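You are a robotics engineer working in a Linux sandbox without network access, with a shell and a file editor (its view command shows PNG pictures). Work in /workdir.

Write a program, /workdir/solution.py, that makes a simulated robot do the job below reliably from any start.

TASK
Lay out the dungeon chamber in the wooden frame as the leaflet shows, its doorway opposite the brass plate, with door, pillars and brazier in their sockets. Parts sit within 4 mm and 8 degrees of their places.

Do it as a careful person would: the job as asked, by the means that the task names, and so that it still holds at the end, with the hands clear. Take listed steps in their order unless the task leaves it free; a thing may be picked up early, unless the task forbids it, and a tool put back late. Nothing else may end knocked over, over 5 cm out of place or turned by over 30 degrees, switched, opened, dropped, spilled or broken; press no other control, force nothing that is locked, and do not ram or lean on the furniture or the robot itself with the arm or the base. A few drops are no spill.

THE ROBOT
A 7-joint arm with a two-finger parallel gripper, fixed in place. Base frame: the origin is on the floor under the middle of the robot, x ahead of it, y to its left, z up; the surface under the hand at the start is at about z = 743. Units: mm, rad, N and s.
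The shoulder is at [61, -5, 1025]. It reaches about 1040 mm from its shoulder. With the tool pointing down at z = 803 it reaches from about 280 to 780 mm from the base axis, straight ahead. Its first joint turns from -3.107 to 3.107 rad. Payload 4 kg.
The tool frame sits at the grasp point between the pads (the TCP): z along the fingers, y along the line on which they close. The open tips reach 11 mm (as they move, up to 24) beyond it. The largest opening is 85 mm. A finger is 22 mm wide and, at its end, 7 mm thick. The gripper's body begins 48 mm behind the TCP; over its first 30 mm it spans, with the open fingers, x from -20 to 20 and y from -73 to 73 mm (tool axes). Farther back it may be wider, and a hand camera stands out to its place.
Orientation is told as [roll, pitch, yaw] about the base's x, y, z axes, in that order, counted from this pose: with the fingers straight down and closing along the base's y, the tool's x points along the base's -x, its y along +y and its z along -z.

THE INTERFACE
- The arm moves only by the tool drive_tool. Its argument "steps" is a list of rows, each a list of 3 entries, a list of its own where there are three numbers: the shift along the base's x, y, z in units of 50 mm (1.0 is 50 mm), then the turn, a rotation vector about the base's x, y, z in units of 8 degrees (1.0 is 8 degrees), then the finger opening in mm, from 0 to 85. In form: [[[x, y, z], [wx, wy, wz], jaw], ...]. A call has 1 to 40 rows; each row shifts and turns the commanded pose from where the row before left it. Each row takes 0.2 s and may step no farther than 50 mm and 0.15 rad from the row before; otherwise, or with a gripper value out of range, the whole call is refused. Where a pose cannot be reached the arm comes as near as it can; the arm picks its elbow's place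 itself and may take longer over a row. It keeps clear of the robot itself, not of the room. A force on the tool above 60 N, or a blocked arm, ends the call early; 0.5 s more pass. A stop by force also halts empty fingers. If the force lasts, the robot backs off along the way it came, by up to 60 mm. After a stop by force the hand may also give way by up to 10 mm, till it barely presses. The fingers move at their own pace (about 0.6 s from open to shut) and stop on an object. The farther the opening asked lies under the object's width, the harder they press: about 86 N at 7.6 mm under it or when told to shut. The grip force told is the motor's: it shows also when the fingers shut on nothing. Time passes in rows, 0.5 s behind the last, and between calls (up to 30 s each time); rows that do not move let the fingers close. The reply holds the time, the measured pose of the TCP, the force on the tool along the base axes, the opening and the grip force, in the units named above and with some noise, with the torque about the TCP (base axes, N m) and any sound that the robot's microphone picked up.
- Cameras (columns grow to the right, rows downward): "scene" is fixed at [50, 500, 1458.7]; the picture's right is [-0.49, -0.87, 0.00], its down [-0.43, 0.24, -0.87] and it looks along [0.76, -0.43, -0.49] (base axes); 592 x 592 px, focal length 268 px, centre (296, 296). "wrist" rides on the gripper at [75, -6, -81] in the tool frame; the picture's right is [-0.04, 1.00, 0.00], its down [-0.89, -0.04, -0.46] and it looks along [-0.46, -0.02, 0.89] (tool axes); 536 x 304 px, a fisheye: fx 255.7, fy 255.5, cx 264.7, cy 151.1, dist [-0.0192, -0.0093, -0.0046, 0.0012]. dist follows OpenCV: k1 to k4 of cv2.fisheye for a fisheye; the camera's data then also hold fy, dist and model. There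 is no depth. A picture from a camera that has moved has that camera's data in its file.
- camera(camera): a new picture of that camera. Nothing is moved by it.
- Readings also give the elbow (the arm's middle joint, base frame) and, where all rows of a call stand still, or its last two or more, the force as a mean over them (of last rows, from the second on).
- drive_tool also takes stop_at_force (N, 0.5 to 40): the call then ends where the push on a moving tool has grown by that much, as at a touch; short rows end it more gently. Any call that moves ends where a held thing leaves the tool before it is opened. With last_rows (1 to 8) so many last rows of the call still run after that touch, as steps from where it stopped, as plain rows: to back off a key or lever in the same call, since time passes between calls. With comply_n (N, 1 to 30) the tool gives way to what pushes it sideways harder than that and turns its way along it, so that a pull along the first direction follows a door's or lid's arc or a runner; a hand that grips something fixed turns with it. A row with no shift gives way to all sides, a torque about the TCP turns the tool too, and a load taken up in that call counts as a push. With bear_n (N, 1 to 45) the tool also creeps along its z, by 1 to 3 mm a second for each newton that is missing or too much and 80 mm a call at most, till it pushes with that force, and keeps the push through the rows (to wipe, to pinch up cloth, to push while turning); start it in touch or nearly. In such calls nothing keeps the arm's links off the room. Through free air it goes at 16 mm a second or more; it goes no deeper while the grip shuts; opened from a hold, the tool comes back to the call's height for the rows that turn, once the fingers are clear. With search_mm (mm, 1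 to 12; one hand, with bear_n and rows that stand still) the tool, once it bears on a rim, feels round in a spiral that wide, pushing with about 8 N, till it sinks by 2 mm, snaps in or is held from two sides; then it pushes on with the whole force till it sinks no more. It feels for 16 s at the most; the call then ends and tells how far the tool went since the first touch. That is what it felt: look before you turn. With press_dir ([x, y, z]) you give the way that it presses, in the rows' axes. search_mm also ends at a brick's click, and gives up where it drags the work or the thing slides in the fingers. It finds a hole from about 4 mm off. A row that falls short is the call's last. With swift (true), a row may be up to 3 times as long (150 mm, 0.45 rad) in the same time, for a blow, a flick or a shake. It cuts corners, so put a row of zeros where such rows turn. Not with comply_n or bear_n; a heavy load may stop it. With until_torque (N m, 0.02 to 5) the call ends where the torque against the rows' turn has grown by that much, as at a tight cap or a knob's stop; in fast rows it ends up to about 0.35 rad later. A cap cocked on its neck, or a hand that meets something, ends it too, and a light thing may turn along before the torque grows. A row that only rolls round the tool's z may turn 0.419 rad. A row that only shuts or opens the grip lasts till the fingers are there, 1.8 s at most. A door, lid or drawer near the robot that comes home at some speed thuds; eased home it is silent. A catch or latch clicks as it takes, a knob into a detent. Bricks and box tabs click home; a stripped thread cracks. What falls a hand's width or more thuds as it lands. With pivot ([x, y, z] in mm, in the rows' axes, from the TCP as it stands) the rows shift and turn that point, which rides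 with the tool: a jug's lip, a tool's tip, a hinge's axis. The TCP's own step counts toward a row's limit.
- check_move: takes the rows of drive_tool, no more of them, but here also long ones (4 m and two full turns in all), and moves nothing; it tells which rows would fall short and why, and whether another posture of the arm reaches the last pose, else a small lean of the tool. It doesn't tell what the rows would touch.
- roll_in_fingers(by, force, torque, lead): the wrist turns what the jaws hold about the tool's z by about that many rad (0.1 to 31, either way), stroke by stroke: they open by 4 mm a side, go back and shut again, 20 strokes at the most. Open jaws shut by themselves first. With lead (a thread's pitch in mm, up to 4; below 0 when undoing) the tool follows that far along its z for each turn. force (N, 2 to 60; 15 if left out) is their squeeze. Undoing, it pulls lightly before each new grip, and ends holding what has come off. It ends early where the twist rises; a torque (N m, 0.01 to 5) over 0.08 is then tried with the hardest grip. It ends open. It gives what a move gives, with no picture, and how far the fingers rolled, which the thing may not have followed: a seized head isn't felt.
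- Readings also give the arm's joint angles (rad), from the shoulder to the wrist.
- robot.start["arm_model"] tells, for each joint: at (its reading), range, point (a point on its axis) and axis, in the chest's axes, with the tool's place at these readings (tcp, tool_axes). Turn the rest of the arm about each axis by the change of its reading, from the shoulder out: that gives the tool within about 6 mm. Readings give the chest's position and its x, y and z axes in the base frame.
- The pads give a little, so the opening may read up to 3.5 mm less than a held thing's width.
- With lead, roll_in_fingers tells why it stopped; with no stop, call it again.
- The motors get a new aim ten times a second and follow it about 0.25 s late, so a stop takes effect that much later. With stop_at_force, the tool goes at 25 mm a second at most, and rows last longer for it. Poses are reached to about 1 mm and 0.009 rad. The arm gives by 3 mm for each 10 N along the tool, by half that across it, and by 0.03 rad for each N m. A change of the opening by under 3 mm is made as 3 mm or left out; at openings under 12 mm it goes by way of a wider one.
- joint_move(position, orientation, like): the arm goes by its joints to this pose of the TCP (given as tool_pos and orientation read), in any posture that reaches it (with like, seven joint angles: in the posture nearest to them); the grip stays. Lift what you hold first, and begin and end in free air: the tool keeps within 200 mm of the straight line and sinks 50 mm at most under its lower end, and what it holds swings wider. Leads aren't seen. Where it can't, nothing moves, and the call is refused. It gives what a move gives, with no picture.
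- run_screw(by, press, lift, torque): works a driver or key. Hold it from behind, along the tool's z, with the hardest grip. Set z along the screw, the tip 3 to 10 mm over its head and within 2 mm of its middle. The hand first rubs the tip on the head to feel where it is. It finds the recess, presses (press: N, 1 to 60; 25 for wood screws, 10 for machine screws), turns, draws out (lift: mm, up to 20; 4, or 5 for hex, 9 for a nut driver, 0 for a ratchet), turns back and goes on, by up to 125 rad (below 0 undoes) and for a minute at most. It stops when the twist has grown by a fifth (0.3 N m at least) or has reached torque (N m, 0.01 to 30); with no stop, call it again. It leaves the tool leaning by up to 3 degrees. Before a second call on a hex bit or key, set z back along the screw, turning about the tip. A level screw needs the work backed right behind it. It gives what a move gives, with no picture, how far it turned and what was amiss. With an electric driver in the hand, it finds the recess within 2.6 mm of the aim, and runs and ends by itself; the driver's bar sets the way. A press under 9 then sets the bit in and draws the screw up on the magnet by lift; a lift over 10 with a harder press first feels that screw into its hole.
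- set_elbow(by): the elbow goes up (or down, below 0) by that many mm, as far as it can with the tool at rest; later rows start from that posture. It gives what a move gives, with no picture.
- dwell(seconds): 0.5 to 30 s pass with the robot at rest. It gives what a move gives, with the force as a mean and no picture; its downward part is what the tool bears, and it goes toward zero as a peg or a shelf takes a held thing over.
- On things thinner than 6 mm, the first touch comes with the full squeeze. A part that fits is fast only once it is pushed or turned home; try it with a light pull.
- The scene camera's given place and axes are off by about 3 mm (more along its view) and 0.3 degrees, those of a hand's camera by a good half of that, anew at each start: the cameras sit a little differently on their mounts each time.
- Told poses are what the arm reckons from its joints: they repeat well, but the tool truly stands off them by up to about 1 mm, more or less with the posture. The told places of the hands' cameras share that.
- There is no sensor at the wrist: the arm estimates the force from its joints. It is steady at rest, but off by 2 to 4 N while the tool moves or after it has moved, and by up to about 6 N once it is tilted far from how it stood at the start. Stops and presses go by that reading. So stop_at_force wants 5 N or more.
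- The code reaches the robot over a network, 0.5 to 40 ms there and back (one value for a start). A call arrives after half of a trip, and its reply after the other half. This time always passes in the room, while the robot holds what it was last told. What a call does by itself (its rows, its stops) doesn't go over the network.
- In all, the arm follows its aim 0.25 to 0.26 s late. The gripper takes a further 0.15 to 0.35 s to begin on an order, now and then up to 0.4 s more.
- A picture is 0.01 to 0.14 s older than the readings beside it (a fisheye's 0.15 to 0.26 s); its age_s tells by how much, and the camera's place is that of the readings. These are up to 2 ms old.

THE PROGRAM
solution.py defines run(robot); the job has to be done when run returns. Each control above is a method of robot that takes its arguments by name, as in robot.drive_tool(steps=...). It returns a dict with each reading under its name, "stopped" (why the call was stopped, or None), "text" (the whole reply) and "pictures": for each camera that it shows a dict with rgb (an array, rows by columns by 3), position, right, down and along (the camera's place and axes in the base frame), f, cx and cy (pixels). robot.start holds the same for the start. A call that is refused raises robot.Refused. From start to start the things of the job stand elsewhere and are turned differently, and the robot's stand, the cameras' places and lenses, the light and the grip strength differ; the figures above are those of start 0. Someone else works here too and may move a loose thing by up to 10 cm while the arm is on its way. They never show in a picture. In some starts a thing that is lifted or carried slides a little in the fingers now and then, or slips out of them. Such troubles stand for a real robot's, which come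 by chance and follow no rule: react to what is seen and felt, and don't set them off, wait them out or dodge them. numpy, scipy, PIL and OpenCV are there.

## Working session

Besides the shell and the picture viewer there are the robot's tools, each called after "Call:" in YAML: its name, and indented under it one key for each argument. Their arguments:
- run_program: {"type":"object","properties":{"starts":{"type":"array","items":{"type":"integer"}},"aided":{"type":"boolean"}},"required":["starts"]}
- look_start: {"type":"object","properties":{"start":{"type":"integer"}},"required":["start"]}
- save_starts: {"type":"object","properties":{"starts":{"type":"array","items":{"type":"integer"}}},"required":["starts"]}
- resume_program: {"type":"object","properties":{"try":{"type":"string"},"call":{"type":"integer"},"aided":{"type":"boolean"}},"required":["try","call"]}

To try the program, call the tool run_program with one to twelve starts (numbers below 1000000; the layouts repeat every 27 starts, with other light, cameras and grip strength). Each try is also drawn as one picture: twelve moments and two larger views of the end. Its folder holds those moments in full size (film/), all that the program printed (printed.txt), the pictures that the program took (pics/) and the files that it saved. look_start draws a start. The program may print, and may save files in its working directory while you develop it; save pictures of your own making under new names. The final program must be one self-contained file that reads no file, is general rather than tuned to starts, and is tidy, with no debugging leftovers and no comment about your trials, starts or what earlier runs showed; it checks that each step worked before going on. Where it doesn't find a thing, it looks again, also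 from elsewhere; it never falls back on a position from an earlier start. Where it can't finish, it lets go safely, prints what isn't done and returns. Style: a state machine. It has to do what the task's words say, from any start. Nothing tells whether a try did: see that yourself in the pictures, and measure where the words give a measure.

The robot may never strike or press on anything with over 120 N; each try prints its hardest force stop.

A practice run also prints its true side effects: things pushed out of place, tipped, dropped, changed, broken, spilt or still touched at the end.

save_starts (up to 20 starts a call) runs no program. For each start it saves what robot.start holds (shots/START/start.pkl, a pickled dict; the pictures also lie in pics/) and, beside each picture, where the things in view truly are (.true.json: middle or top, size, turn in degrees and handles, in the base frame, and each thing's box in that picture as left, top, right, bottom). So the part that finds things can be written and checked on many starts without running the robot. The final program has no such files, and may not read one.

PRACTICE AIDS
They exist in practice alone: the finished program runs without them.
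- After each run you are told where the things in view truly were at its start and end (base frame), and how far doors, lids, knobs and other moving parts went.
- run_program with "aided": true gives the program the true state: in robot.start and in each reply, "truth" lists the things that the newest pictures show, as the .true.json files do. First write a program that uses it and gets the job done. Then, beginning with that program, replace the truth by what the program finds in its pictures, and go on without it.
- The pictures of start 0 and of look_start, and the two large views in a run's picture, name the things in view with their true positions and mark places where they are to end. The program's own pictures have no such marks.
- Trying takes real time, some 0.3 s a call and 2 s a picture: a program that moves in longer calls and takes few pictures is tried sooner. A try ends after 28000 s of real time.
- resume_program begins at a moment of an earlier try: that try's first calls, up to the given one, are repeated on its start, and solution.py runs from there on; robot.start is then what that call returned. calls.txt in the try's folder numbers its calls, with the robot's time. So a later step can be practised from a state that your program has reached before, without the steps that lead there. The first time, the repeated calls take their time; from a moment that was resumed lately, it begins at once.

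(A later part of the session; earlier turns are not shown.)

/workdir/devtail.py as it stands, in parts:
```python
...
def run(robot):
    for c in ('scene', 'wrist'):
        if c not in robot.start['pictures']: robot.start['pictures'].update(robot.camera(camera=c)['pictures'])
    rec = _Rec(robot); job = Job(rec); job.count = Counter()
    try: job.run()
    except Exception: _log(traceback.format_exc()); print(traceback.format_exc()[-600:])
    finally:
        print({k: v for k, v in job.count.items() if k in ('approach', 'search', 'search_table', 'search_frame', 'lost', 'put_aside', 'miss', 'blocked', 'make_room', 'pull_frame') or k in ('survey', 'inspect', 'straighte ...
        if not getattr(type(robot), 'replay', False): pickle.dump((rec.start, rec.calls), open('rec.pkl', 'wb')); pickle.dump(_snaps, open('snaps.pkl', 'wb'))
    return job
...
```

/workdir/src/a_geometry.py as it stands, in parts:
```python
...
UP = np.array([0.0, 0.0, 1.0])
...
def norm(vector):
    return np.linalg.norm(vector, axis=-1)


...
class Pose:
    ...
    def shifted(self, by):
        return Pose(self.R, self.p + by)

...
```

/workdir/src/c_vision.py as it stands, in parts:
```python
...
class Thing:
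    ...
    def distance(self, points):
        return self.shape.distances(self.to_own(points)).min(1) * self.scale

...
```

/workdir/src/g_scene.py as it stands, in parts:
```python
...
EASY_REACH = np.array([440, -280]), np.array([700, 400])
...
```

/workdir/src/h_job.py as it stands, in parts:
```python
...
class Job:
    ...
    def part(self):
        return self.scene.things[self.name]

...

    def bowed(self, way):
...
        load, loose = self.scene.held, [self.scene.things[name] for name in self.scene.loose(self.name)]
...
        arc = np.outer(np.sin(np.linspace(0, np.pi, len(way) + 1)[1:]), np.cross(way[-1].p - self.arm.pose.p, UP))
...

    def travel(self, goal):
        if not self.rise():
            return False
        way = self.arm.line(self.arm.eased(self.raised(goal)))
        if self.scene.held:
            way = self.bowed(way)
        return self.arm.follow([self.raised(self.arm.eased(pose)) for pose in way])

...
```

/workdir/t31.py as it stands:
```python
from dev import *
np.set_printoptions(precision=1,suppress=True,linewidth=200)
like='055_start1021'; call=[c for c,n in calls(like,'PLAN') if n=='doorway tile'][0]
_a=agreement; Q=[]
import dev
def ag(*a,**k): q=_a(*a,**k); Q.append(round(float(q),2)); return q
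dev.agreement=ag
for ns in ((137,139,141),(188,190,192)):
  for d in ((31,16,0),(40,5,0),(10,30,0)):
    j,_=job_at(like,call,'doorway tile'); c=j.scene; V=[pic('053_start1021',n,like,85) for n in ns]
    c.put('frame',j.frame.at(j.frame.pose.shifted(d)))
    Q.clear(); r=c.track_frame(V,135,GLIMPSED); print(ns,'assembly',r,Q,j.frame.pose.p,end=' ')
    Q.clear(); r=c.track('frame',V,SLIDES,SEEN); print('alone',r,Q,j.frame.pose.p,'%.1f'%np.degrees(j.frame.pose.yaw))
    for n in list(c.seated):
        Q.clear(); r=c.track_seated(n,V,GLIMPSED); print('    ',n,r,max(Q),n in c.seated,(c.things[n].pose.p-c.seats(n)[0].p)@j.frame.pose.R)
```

View /workdir/pics/a.png

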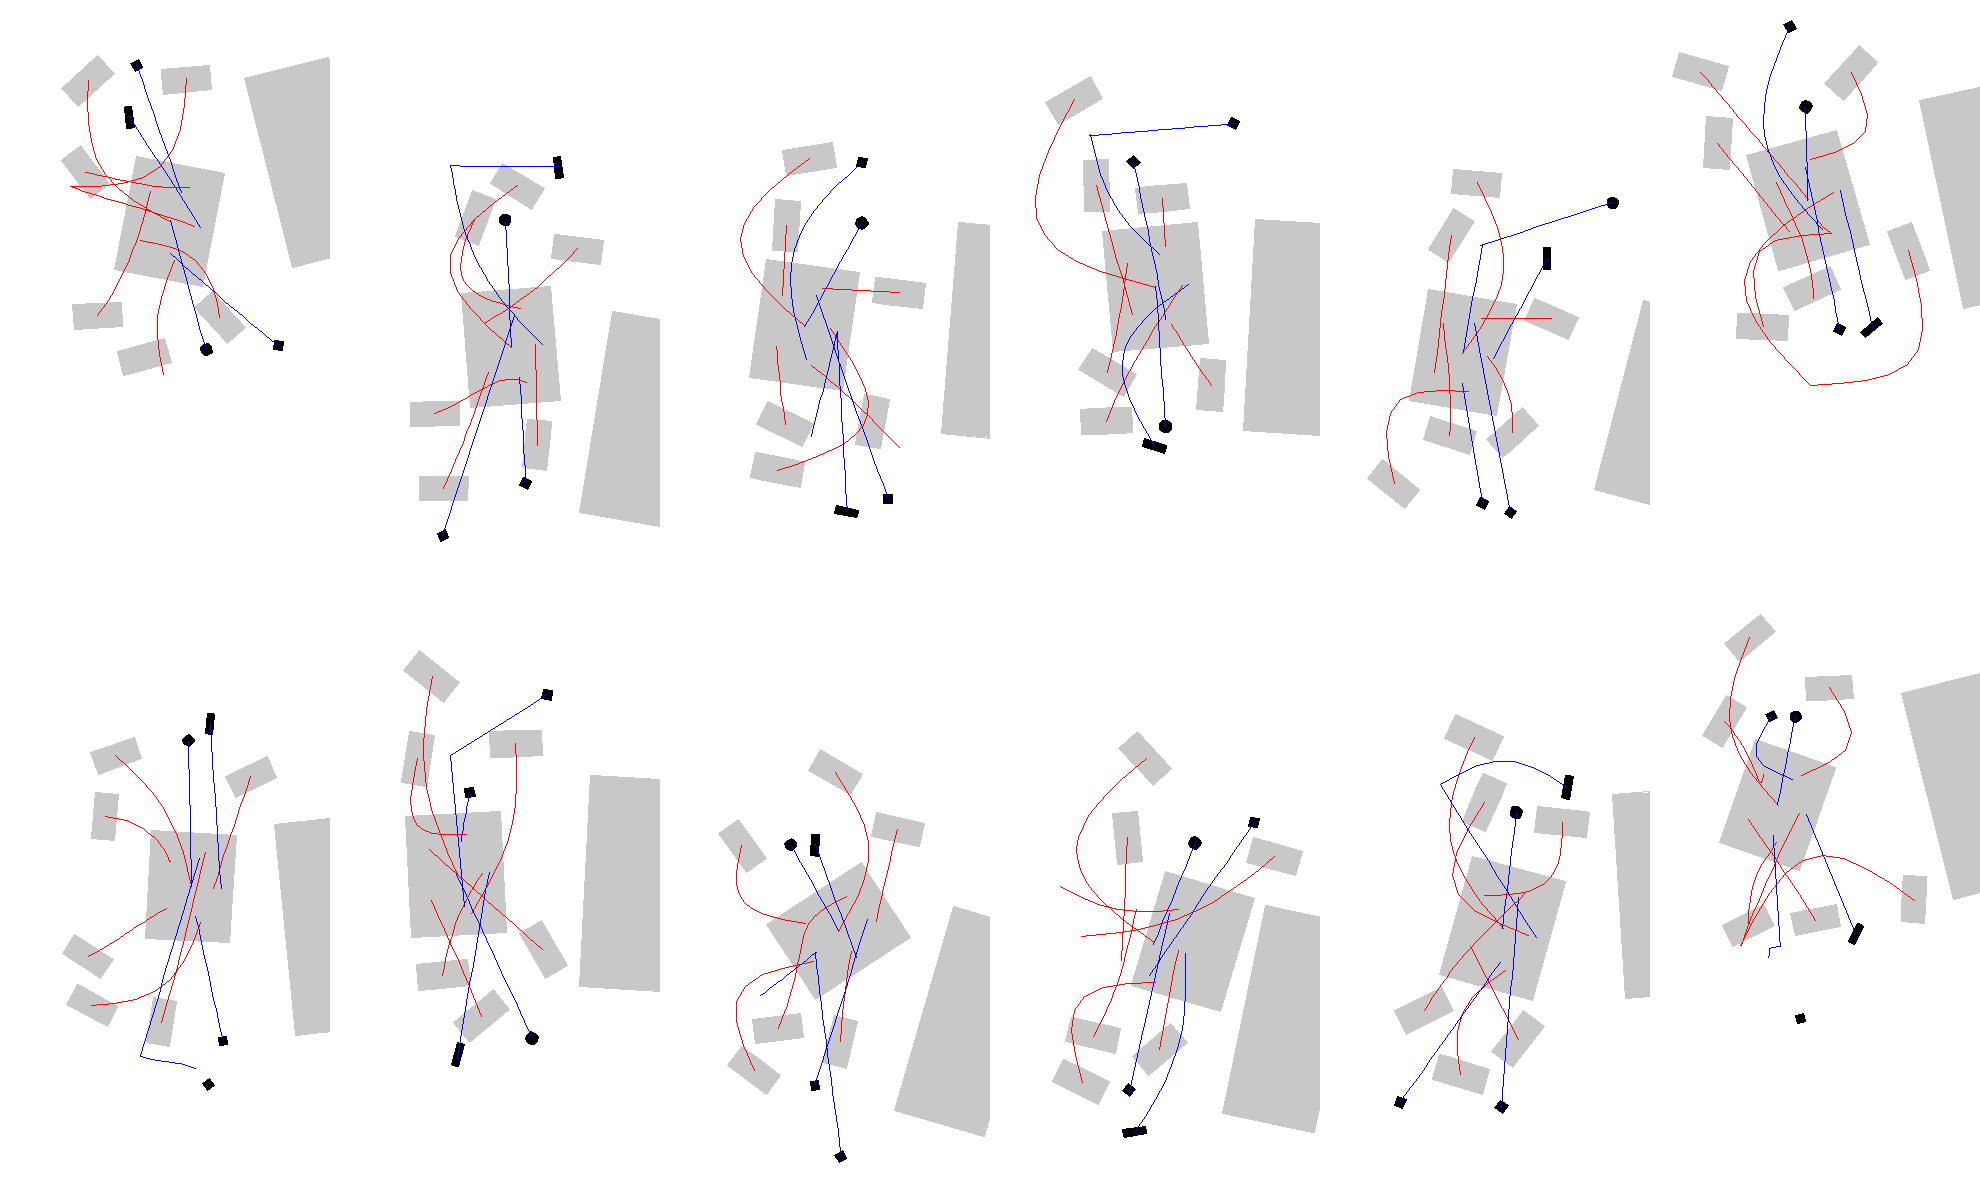

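```bash
cd /workdir && python3 - <<'E'
h='src/h_job.py'
s=open(h).read(); a=s.index('    def bowed'); b=s.index('    def travel')
s=s[:a]+'''    def bowed(self, way):
        """The way, bowed sideways where the load would pass over loose parts, but not out to the table's edge."""
        def risk(track):
            overlaps = [(1 - part.distance(track) / (load.radius + 15)).clip(0) / part.radius for part in loose]
            return np.mean(load.radius * sum(overlaps) + norm(track - straight) / 500)
        load, loose = self.scene.held, [self.scene.things[name] for name in self.scene.loose(self.name)]
        straight = np.array([np.r_[pose(load.middle)[:2], self.scene.table + 5] for pose in way])
        safe = np.vstack([straight, np.c_[np.array(EASY_REACH), straight[[0, 0], 2]]])
        arc = np.outer(np.sin(np.linspace(0, np.pi, len(way) + 1)[1:]), np.cross(way[-1].p - self.arm.pose.p, UP))
        tracks = [(straight + share * arc).clip(safe.min(0), safe.max(0)) for share in np.linspace(-0.4, 0.4, 9)]
        return [pose.shifted(aside) for pose, aside in zip(way, min(tracks, key=risk) - straight)]

'''+s[b:]
open(h,'w').write(s)
E
python3 t32.py; sed -i "s/'make_room', 'pull_frame')/'make_room', 'pull_frame', 'look_closer')/" devtail.py; sed -n '/def inspect/,/def finish/p' src/h_job.py; sed -i "s/c.track('frame',V,SLIDES,SEEN)/c.track('frame',V,SLIDES,SEEN,12*np.array([STILL,X,-X,Y,-Y]))/" t31.py; python3 t31.py | grep assembly
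```

```text
134 rows, small, tiles, frame, leaflet
[[11.1   0.4   0.6   6.64 53.55]
 [11.6   0.04  0.28  6.85 50.15]]
[ 3.  0.  0.  0. 20.  3.  0.  0.  0. 20.]
[ 39.     5.     7.    26.   167.23  39.     3.     7.    26.   167.23]
    def inspect(self):
        """Looks over all that is seated: after a mishap, and at the end."""
        self.rise()
        self.arm.jaw = 85.0
        views = self.look_round(self.frame.pose.p, 250)
        self.scene.track_frame(views, 135, GLIMPSED)
        shifts = 12 * np.array([STILL, X, -X, Y, -Y])  # the frame counts by itself here: its tiles may have slid
        if not self.scene.track("frame", views, SLIDES, self.enough_after(self.search_frame), shifts):
            return self.search_frame
        seen = {name: self.scene.track_seated(name, views, GLIMPSED) for name in STEPS if name in self.scene.seated}
        self.scene.seated = [name for name in self.scene.seated if seen[name]]
        if astray := [name for name in seen if name not in self.scene.seated]:
            self.name, self.stopover = astray[0], None
            self.last_seen = self.part
            return self.look_closer if seen[self.name] else self.search
        self.mishap = None
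        return self.next_step if self.name else self.finish

    def look_closer(self):
        """What seems out of place from afar is checked from close by before it is taken out again."""
        point = self.part.middle
        self.travel(self.scene.viewpoint(point, self.arm.bearing(Pose(CAMERA_OUTWARD, point)), 150))
        return self.check

    # Last states.

    def finish(self):
(137, 139, 141) assembly True [0.43, 0.44, 0.39, 0.43, 0.44, 0.3] [695.8  10.2 754.2] alone True [0.64, 0.49, 0.49, 0.29, 0.36] [695.9  10.4 754.2] -104.3
(137, 139, 141) assembly True [0.22, 0.24, 0.43, 0.43, 0.34, 0.24] [692.9  -0.6 754.8] alone True [0.52, 0.49, 0.64, 0.22, 0.29] [695.7  10.2 754.4] -104.3
(137, 139, 141) assembly True [0.16, 0.16, 0.43, 0.4, 0.38, 0.22] [695.8  10.3 754.3] alone True [0.64, 0.48, 0.49, 0.28, 0.36] [695.9  10.4 754.2] -104.3
(188, 190, 192) assembly True [0.45, 0.45, 0.41, 0.45, 0.45, 0.45] [696.    9.9 755.2] alone True [0.66, 0.51, 0.5, 0.3, 0.36] [696.1  10.2 755.2] -104.2
(188, 190, 192) assembly True [0.22, 0.24, 0.45, 0.46, 0.4, 0.35] [693.1  -0.9 755.4] alone True [0.54, 0.49, 0.66, 0.23, 0.29] [696.   10.  755.3] -104.3
(188, 190, 192) assembly True [0.16, 0.17, 0.45, 0.41, 0.45, 0.28] [696.1  10.  755.2] alone True [0.66, 0.51, 0.5, 0.3, 0.36] [696.1  10.2 755.2] -104.2
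```

```bash
cd /workdir && ls && cat mk.sh && wc -l src/*
```

```text
ba.pkl
ba.py
bak
calib0.py
col.pkl
colstat.py
det.py
dev.py
devtail.py
dims.json
dims.py
e1.py
ed.py
endchk.py
extra.py
extra189.py
extra197.py
fing.py
fr.py
held.pkl
jq.py
leaf.py
leaf2.py
leaf3.py
mk.sh
mkres.py
mont.py
mont2.py
mont3.py
mot.py
ms.sh
pics
replay.py
runs
shots
solution.py
sp.py
src
start0
stats.py
t1.py
t10.py
t11.py
t12.py
t13.py
t14.py
t15.py
t16.py
t17.py
t18.py
t19.py
t2.py
t20.py
t21.py
t22.py
t23.py
t24.py
t25.py
t26.py
t27.py
t28.py
t29.py
t3.py
t30.py
t31.py
t32.py
t4.py
t5.py
t6.py
t7.py
t8.py
t9.py
t_ins.py
tab.py
tomo.py
tr.sh
ts.sh
util.py
#!/bin/sh
cd /workdir; if [ "$1" = final ]; then cat src/*.py > solution.py; else cat src/*.py devtail.py $1 > solution.py; fi; python3 -B -c 'import solution' && echo built
  237 src/a_geometry.py
  126 src/b_shapes.py
  253 src/c_vision.py
  186 src/d_search.py
  155 src/e_arm.py
  177 src/f_grasps.py
  282 src/g_scene.py
  514 src/h_job.py
 1930 total
```

```bash
cd /workdir && cat src/h_job.py
```

```text
# ---------------------------------------------------------------- the job

SURVEY = [(560, -280, 0.1), (560, 60, 0.1), (560, 400, 0.1),
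          (670, 450, 0.42), (690, 200, 0.42), (690, -80, 0.42), (670, -330, 0.42)]
TRAVEL_HEIGHT, HEADROOM, AIM_HEIGHT = 92.0, 18.0, 18.0
SQUEEZE, FINGER_ROOM = 7.0, 19.0
SUNK_IN_FRAME, SUNK_IN_SOCKET = 4.2, 2.3
CATCH = 0.9
MOST_MISSES, MOST_SWING = 7, 0.25
MOST_TRIES = {"survey": 3, "search": 20, "search_table": 6, "search_frame": 6, "approach": 30, "carry": 30, "aim": 60,
              "inspect": 15, "pull_frame": 4}


def next_try(misses):
    """How far beside the aim a part is most likely to drop in, given the offsets at which it did not."""
    offsets = lattice((-4, -4), (4, 4), 0.4, 0)
    odds = np.exp(-(norm(offsets) / 1.3) ** 2) + 0.03 * np.exp(-(norm(offsets) / 3) ** 2)
    for miss in misses:
        odds[np.abs(offsets - miss)[:, :2].max(1) < CATCH] *= 0.05
    return offsets[((np.abs(offsets[:, None] - offsets).max(2) < CATCH) @ odds).argmax()]


class Job:
    """A state machine: each state is a method that does one thing, checks it, and returns the next state."""

    def __init__(self, robot):
        self.robot = robot
        self.arm = Arm(robot)
        self.scene = Scene(self.arm)
        self.tries, self.misses, self.blocked_spots, self.failed_holds = Counter(), [], [], []
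        self.views, self.close_views, self.rough_frame = [], [], None
        self.to_clear = []  # parts that must go to a free spot before the steps go on, the last of them first
        self.mishap = None  # a part that fell or jammed, and so may have shifted what was seated
        self.name = self.grasp = self.seat = self.stopover = self.last_seen = self.previous = None

    def run(self):
        state = self.straighten
        while state:
            self.tries[self.name, state] += 1
            if self.tries[self.name, state] > MOST_TRIES.get(state.__name__, np.inf):
                state = self.give_up
            try:
                state, self.previous = state(), state
            except self.robot.Refused as refusal:
                print("A move was refused:", refusal)
                state = None if state == self.give_up else self.give_up

    # Helpers of the states.

    @property
    def part(self):
        return self.scene.things[self.name]

    @property
    def frame(self):
        return self.scene.things["frame"]

    def raised(self, pose):
        """The pose, lifted so that the hand and its load, however that may swing, pass over all on the table."""
        level = self.scene.table + TRAVEL_HEIGHT * self.scene.scale
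        if self.last_seen:
            level = max(level, highest(self.last_seen) + HEADROOM)
        load = [way for part in self.scene.load(pose) for way in [part] + swings(part, pose)]
        return pose.shifted(UP * max(0, level - lowest(hand(pose, self.arm.jaw) + load)))

    def rise(self):
        goal = self.raised(self.arm.pose)
        return norm(goal.p - self.arm.pose.p) < 3 or self.arm.move(goal, pace=20)

    def bowed(self, way):
        """The way, bowed sideways where the load would pass over loose parts, but not out to the table's edge."""
        def risk(track):
            overlaps = [(1 - part.distance(track) / (load.radius + 15)).clip(0) / part.radius for part in loose]
            return np.mean(load.radius * sum(overlaps) + norm(track - straight) / 500)
        load, loose = self.scene.held, [self.scene.things[name] for name in self.scene.loose(self.name)]
        straight = np.array([np.r_[pose(load.middle)[:2], self.scene.table + 5] for pose in way])
        safe = np.vstack([straight, np.c_[np.array(EASY_REACH), straight[[0, 0], 2]]])
        arc = np.outer(np.sin(np.linspace(0, np.pi, len(way) + 1)[1:]), np.cross(way[-1].p - self.arm.pose.p, UP))
        tracks = [(straight + share * arc).clip(safe.min(0), safe.max(0)) for share in np.linspace(-0.4, 0.4, 9)]
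        return [pose.shifted(aside) for pose, aside in zip(way, min(tracks, key=risk) - straight)]

    def travel(self, goal):
        if not self.rise():
            return False
        way = self.arm.line(self.arm.eased(self.raised(goal)))
        if self.scene.held:
            way = self.bowed(way)
        return self.arm.follow([self.raised(self.arm.eased(pose)) for pose in way])

    def look_from(self, poses):
        views = []
        for pose in poses:
            self.travel(pose)
            if self.scene.held and not self.holds():
                break
            views.append(self.scene.look())
        return views

    def look_round(self, point, distance, twist=0.0):
        twists = np.copysign(1, self.arm.joints[6]) * (twist + np.array([2.1, 0, -2.1]))
        headings = self.arm.bearing(Pose(CAMERA_OUTWARD, point)) + twists
        return self.look_from([self.scene.viewpoint(point, heading, distance) for heading in headings])

    def look_everywhere(self, shift):
        self.arm.set_jaw(85)
        poses = []
        for x, y, lean in SURVEY:
            R = hand_axes(np.arctan2(y, x), lean)
            poses.append(Pose(R, [x, y + shift, self.scene.table + 330] - R @ self.scene.camera.p))
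        return self.look_from(poses)

    def enough_after(self, state):
        """A faint match will do only where that state has repeatedly led to no better one."""
        return SEEN if self.tries[self.name, state] < 2 else GLIMPSED

    def sees_frame(self, views, reach):
        return self.scene.track_frame(views, reach, self.enough_after(self.search_frame))

    def holds(self):
        return self.arm.width > self.arm.jaw + 2

    def destination(self):
        return self.stopover or self.scene.seats(self.name)[self.seat]

    def above(self, height, aside=STILL):
        """The hand's pose that holds the part so high over its destination, and so far aside in the frame's axes."""
        return (self.destination() @ self.scene.held.pose.inverse()).shifted(height * UP + self.frame.pose.R @ aside)

    def way_in(self):
        """How far beside its destination the part is lowered. Seated parts of later steps leave no room for that."""
        later = set(list(STEPS)[list(STEPS).index(self.name):])
        return STILL if self.stopover or later & set(self.scene.seated) else np.array(STEPS[self.name].way_in)

    def offset(self):
        """Where the held part stands from its destination, in the frame's axes."""
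        return (self.arm.pose(self.scene.held.pose.p) - self.destination().p) @ self.frame.pose.R

    def height(self):
        return self.offset()[2]

    def sunk_level(self):
        """The height under which the part is in. It is higher where the rim was felt higher, as after a slide."""
        level = SUNK_IN_FRAME if STEPS[self.name].host == "frame" else SUNK_IN_SOCKET
        return max([level] + [miss[2] - 1.5 * level for miss in self.misses])

    def wiggle_in(self):
        """Slides a squat part about on its socket's rim till it sinks, first the way that the rim pushes it."""
        first = 2 * CATCH * unit(self.arm.force * [1, 1, 0])
        places = [STILL] + [turn_z(quarters * np.pi / 2) @ first for quarters in (0, 1, -1, 2)]
        for shift in np.diff(places, axis=0):
            if self.height() >= self.sunk_level():
                self.arm.bear(0.7 * PUSH, shift, 0.06)

    def planner(self, part):
        """A planner that knows some free spots in easy reach, where the part can be put down for a moment."""
        others = self.scene.others(self.name)
        spots = lattice(*EASY_REACH, 20, self.scene.table)
        room = np.min([thing.distance(spots + 5 * UP) for thing in others], 0) - part.radius
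        merit = np.minimum(room, 55) - 0.03 * norm(spots - part.pose.p) - 0.2 * (norm(spots[:, :2]) - 640).clip(0)
        chosen = []
        for spot in spots[np.argsort(-merit)]:
            if len(chosen) < 4 and all(norm(spot - other) > 100 for other in chosen + self.blocked_spots):
                chosen.append(spot)
        seats = [] if self.name in self.to_clear else self.scene.seats(self.name)
        return Planner(self.arm, self.scene.table, others, seats, chosen, self.failed_holds)

    def way_into_reach(self):
        """The frame's shortest shift, onto free table if there is any, that lets the upright hand reach the doorway."""
        loose = self.scene.others("frame", *self.scene.seated)
        over_door = Pose(CAMERA_OUTWARD, self.frame.to_room((0, 66, 110)))
        shifts = [s for s in lattice((-180, -96), (0, 96), 12, 0) if self.arm.reaches(over_door.shifted(s))]
        room = [min(15, clearance([self.frame.at(self.frame.pose.shifted(s))], loose)) for s in shifts]
        return shifts[np.argmin(norm(np.array(shifts)) - 2 * np.array(room))] if shifts else STILL

    def parking(self):
        """A pose on the table for the held part: level, or as nearly so as the hand can lean."""
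        part, planned = self.scene.held.at(self.destination()), self.grasp.hold
        swing = turn_vector((planned @ self.scene.held.pose).R)
        for hold in (planned.turned(-share * swing, planned.p) for share in (1, 0.7, 0.4, 0)):
            if level := self.planner(part).parking(part, self.grasp._replace(hold=hold)):
                return lowered(part.at(level @ hold @ self.scene.held.pose), lowest([part.at(level)])).pose
        return self.stopover

    # States that get to know the table.

    def straighten(self):
        """Brings the arm into the posture that all plans count on, in free air near the base."""
        for x, height in ((480, 260), (420, 330), (360, 420)):
            if self.arm.is_twisted():
                self.travel(Pose(hand_axes(0, 0.1), [x, 0, self.scene.table + height]))
                self.arm.untwist()
        return self.plan if self.name else self.survey

    def survey(self):
        self.views = self.look_everywhere(30 * (self.tries[None, self.survey] - 1))
        return self.find_frame

    def find_frame(self):
        rough = spot_frame(self.views, self.scene.table + FRAME_BOARD, (0.95, 1.03))
        if rough is None:
            return self.survey
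        self.close_views = self.look_round(rough.pose.p, 240)
        score, self.rough_frame, _ = measure_frame(rough, self.close_views + views_of(rough.middle, self.views, 3), 18)
        return self.feel_mat if score >= SEEN else self.survey

    def feel_mat(self):
        frame = self.rough_frame
        touching = Pose(hand_axes(wrap(2 * frame.pose.yaw + np.pi) / 2), frame.pose.p + tip_reach(0) * UP)
        self.travel(touching)
        self.close_views.append(self.scene.look())
        self.arm.set_jaw(0)
        self.arm.descend(self.arm.line(touching.shifted(-35 * UP)), pace=3)
        if not self.arm.stopped:
            return self.survey
        frame.pose.p[2] = self.arm.pose.p[2] - tip_reach(0)
        self.arm.move(self.arm.pose.shifted(10 * UP))
        self.close_views.append(self.scene.look())
        score, frame, mount = measure_frame(frame, self.close_views + views_of(frame.middle, self.views, 3), 0)
        frame = with_plate_in_front(frame, self.close_views, []) if score >= SEEN else None
        if frame is None:
            return self.survey
        self.scene.adopt_frame(frame, mount, self.close_views, self.views)
        return self.find_parts

    def find_parts(self):
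        views = self.look_from([Pose(hand_axes(0, 0.75), [700, 0, self.scene.table + 330])])
        views.append(View(self.robot.start["pictures"]["scene"]))
        if leaflet := find_leaflet(views, self.frame, self.scene.table):
            self.scene.things["leaflet"] = leaflet
        views = self.views + self.close_views[:3]
        for name in sorted(STEPS, key=lambda name: STEPS[name].kind == "pillar"):
            self.scene.find(name, views, TABLE_AREA, GLIMPSED)
        self.scene.tell_tiles_apart(views)
        return self.next_step

    # States that look for what is not where it was.

    def search(self):
        self.rise()
        self.arm.jaw = 85.0
        point = np.r_[self.last_seen.middle[:2], self.scene.table]
        self.views = self.look_round(point, 230, 0.3 * (self.tries[self.name, self.search] % 3 - 1))
        enough = GLIMPSED if self.previous == self.search_table else SEEN
        found = self.scene.find(self.name, self.views, square(point, 150), enough, fallen=True)
        self.scene.track_neighbours(self.name, self.views, point)
        if self.name == self.mishap and norm(point - self.frame.middle) < self.frame.radius:
            self.scene.track_frame(self.views, 30, SEEN)
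            for name in list(self.scene.seated):
                self.scene.track_seated(name, self.views, SEEN)
        return self.plan if found else self.search_table

    def search_table(self):
        views = self.views + self.look_everywhere(30 * (self.tries[self.name, self.search_table] - 2))
        if not self.scene.find(self.name, views, TABLE_AREA, GLIMPSED, fallen=True):
            return self.search_table
        self.last_seen = self.part
        return self.search

    def search_frame(self):
        views = self.look_round(self.frame.pose.p, 300 + 20 * self.tries[self.name, self.search_frame])
        if self.scene.held and not self.holds():
            return self.lost
        if not self.sees_frame(views, 135):
            return self.search_frame
        if self.scene.held:
            return self.carry
        return self.search if self.name else self.inspect

    def lost(self):
        part, = self.scene.load(self.arm.pose)
        self.last_seen, self.scene.held, self.mishap = lowered(part, self.scene.table), None, self.name
        self.rise()
        return self.search

    # States that fetch a part.

    def next_step(self):
        self.name = next((name for name in self.to_clear[::-1] + list(STEPS) if name not in self.scene.seated), None)
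        self.views, self.failed_holds = [], []
        if self.name is None:
            return self.inspect
        return self.plan if self.name in self.scene.things else self.search_table

    def plan(self):
        if self.name not in self.to_clear:
            if self.scene.accept(self.name):
                return self.next_step
            if self.name == self.mishap:
                if clearance([self.part], [self.scene.things[name] for name in self.scene.seated]) > 3:
                    return self.inspect
                self.to_clear.append(self.name)
            elif in_the_way := self.scene.lying_in_seat_of(self.name):
                self.to_clear += in_the_way
                return self.next_step
        if self.arm.is_twisted() and self.previous != self.straighten:
            return self.straighten
        planner = self.planner(self.part)
        self.stopover, self.last_seen, self.misses, self.blocked_spots = None, self.part, [], []
        if choice := planner.direct(self.part):
            self.grasp, self.seat = choice
        elif not planner.serves_seat(self.part) and self.way_into_reach().any():
            return self.pull_frame
        elif choice := planner.stopover(self.part):
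            self.grasp, self.stopover = choice
        else:
            return self.make_room
        return self.approach

    def make_room(self):
        """No grasp fits. If a second look has not helped, a neighbour that bears nothing is cleared away first."""
        staying = [STEPS[name].host for name in self.scene.seated] + self.to_clear + [self.name]
        near = [name for name in STEPS if name in self.scene.things and name not in staying
                and clearance([self.part], [self.scene.things[name]]) < FINGER_ROOM]
        if not near or self.tries[self.name, self.make_room] == 1:
            self.failed_holds, self.to_clear = [], []
            return self.search
        self.to_clear += [name for name in (self.name, near[-1]) if name not in self.to_clear]
        self.scene.seated = [name for name in self.scene.seated if name not in self.to_clear]
        return self.next_step

    def pull_frame(self):
        """The seat is out of reach: the frame is drawn nearer by its rim or, once the floor is laid, by the dais."""
        name = "dais tile" if "stair tile" in self.scene.seated else "frame"
        handle, frame, shift = self.scene.things[name], self.frame, self.way_into_reach()
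        choice = Planner(self.arm, self.scene.table, self.scene.others(name), [handle.pose], [], []).direct(handle)
        if not choice:
            return self.search_frame
        grasp, goal = choice[0], handle.pose @ choice[0].hold
        self.rise()
        self.arm.jaw = grasp.opening
        self.travel(goal.shifted(-40 * goal.R[:, 2]))
        if not self.sees_frame([self.scene.look()], 15) or corner_shift(frame, self.frame.pose) > 5:
            return self.search_frame
        if self.arm.descend([goal.shifted(-40 * goal.R[:, 2]), goal.shifted(2 * UP)]):
            self.arm.move(goal.shifted(-10 * UP), pace=2, stop_at_force=TOUCH)
            self.arm.move(self.arm.pose.shifted(1.2 * UP))
            self.arm.set_jaw(grasp.width - 4)
            if self.holds():
                self.arm.move(self.arm.pose.shifted(shift + 4 * unit(shift)), pace=5, stop_at_force=3 * PUSH)
                self.scene.put("frame", frame.at(frame.pose.shifted((self.arm.pose.p - goal.p) * [1, 1, 0])))
            self.arm.set_jaw(grasp.opening)
        self.arm.back_off()
        return self.inspect

    def approach(self):
        planned = self.part
        goal = planned.pose @ self.grasp.hold
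        self.rise()
        self.arm.jaw = self.grasp.opening
        if not self.travel(goal.shifted(-40 * goal.R[:, 2])):
            return self.blocked
        if not self.scene.find(self.name, [self.scene.look()], square(planned.middle, 125), GLIMPSED):
            return self.search
        return self.take if apart(planned, self.part.pose) < 5 else self.plan

    def take(self):
        planned = self.part
        goal = planned.pose @ self.grasp.hold
        if not self.arm.descend([goal.shifted(-40 * goal.R[:, 2]), goal]):
            return self.blocked
        seen = self.scene.track(self.name, [self.scene.look()], SLIDES, self.enough_after(self.blocked))
        if not seen or apart(planned, self.part.pose) > 4:
            return self.blocked
        off = (self.arm.pose.inverse() @ self.part.pose)(self.grasp.hold.p)
        self.arm.set_jaw(self.grasp.width - SQUEEZE)
        if not self.holds() or self.arm.width > self.grasp.width + 3:
            self.failed_holds.append(goal)
            return self.let_go
        self.scene.held = self.scene.things.pop(self.name).at(self.grasp.hold.inverse().shifted(off * [1, 0, 1]))
        self.to_clear = [name for name in self.to_clear if name != self.name]
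        return self.carry

    def blocked(self):
        """The hand did not get to the part, or did not see it there: it looks again, and will come another way."""
        self.failed_holds.append(self.part.pose @ self.grasp.hold)
        self.arm.back_off()
        return self.search

    def carry(self):
        goal = self.above(0)
        if not self.stopover and (goal.inverse() @ self.arm.eased(goal)).tilt > 0.02:
            return self.put_aside
        arrived = self.travel(goal)
        if not self.holds():
            return self.lost
        if not arrived:
            return self.put_aside if self.previous == self.carry else self.carry
        return self.aim

    # States that put it in place.

    def aim(self):
        views = [self.scene.look()]
        if (self.scene.held.pose @ self.grasp.hold).tilt > MOST_SWING:
            return self.put_aside
        if not self.stopover:
            expected = self.destination()
            if not self.sees_frame(views, 15):
                return self.search_frame
            if STEPS[self.name].host != "frame":
                self.scene.track(STEPS[self.name].host, views, SITS)
            if norm(self.destination().p - expected.p) > 5:
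                return self.carry
        if self.height() < AIM_HEIGHT + 8:
            return self.lower
        self.arm.descend([self.above(height, self.way_in()) for height in (self.height(), AIM_HEIGHT)])
        if not self.holds():
            return self.lost
        return self.put_aside if self.arm.stopped else self.aim

    def lower(self):
        aside = self.way_in() + next_try([miss for miss in self.misses if miss[2] > self.sunk_level()])
        if self.arm.descend([self.above(max(self.height() - 7, 8), aside)]):
            self.arm.move(self.above(-20, aside), pace=2, stop_at_force=TOUCH)
        if not self.holds():
            return self.lost
        if not self.arm.stopped or self.height() > 12:
            return self.put_aside
        return self.let_go if self.stopover else self.press

    def press(self):
        touch = self.offset() - self.way_in()
        self.arm.bear(PUSH)
        if self.scene.held.kind == "brazier":
            self.wiggle_in()
        sunk = self.height() < self.sunk_level()
        self.arm.move(self.arm.pose.shifted((0 if sunk else 14) * UP), pace=6)
        if not self.holds():
            return self.lost
        if sunk:
            return self.close_up if self.way_in().any() else self.let_go
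        self.misses.append(touch)
        return self.lower if len(self.misses) < MOST_MISSES else self.put_aside

    def close_up(self):
        self.arm.follow([self.arm.pose.shifted(2 * UP), self.above(2)], pace=2, stop_at_force=TOUCH)
        self.arm.move(self.arm.pose.shifted(-12 * UP), pace=2, stop_at_force=PUSH)
        return self.let_go if self.holds() else self.lost

    def put_aside(self):
        """The part does not go down as expected: it is set on the table, to be seen and taken anew."""
        if self.blocked_spots and self.arm.stopped:  # it touches down early on every spot, so it hangs low
            return self.let_go
        self.rise()
        if not self.holds():
            return self.lost
        if self.stopover:
            self.blocked_spots.append(self.stopover.p)
        self.stopover, self.misses, self.mishap = self.parking(), [], self.name
        self.grasp = self.grasp._replace(hold=self.scene.held.pose.inverse())
        return self.carry

    def let_go(self):
        if self.scene.held:
            there = self.destination().shifted(self.frame.pose.R @ (self.offset() * [1, 1, 0]))
            self.scene.things[self.name], self.scene.held = self.scene.held.at(there), None
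        self.last_seen = self.part
        self.arm.set_jaw(self.grasp.opening)
        self.arm.back_off()
        return self.check

    def check(self):
        views = [self.scene.look()]
        if not (self.stopover or self.sees_frame(views, 15)):
            return self.search_frame
        if not self.scene.track(self.name, views, SLIDES if self.stopover else ROCKS):
            return self.search
        return self.next_step if self.stopover or self.scene.accept(self.name) else self.search

    def inspect(self):
        """Looks over all that is seated: after a mishap, and at the end."""
        self.rise()
        self.arm.jaw = 85.0
        views = self.look_round(self.frame.pose.p, 250)
        self.scene.track_frame(views, 135, GLIMPSED)
        shifts = 12 * np.array([STILL, X, -X, Y, -Y])  # the frame counts by itself here: its tiles may have slid
        if not self.scene.track("frame", views, SLIDES, self.enough_after(self.search_frame), shifts):
            return self.search_frame
        seen = {name: self.scene.track_seated(name, views, GLIMPSED) for name in STEPS if name in self.scene.seated}
        self.scene.seated = [name for name in self.scene.seated if seen[name]]
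        if astray := [name for name in seen if name not in self.scene.seated]:
            self.name, self.stopover = astray[0], None
            self.last_seen = self.part
            return self.look_closer if seen[self.name] else self.search
        self.mishap = None
        return self.next_step if self.name else self.finish

    def look_closer(self):
        """What seems out of place from afar is checked from close by before it is taken out again."""
        point = self.part.middle
        self.travel(self.scene.viewpoint(point, self.arm.bearing(Pose(CAMERA_OUTWARD, point)), 150))
        return self.check

    # Last states.

    def finish(self):
        self.travel(self.arm.pose.shifted(80 * UP))
        print("The chamber is laid out.")

    def give_up(self):
        missing = [name for name in STEPS if name not in self.scene.seated]
        print("Not done:", ", ".join(missing) or "the last check of the chamber")
        if self.scene.held and self.holds():
            self.stopover = self.parking()
            self.travel(self.above(0))
            self.arm.move(self.above(-20), stop_at_force=TOUCH)
            self.let_go()
        self.travel(self.arm.pose.shifted(80 * UP))


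def run(robot):
    Job(robot).run()
```

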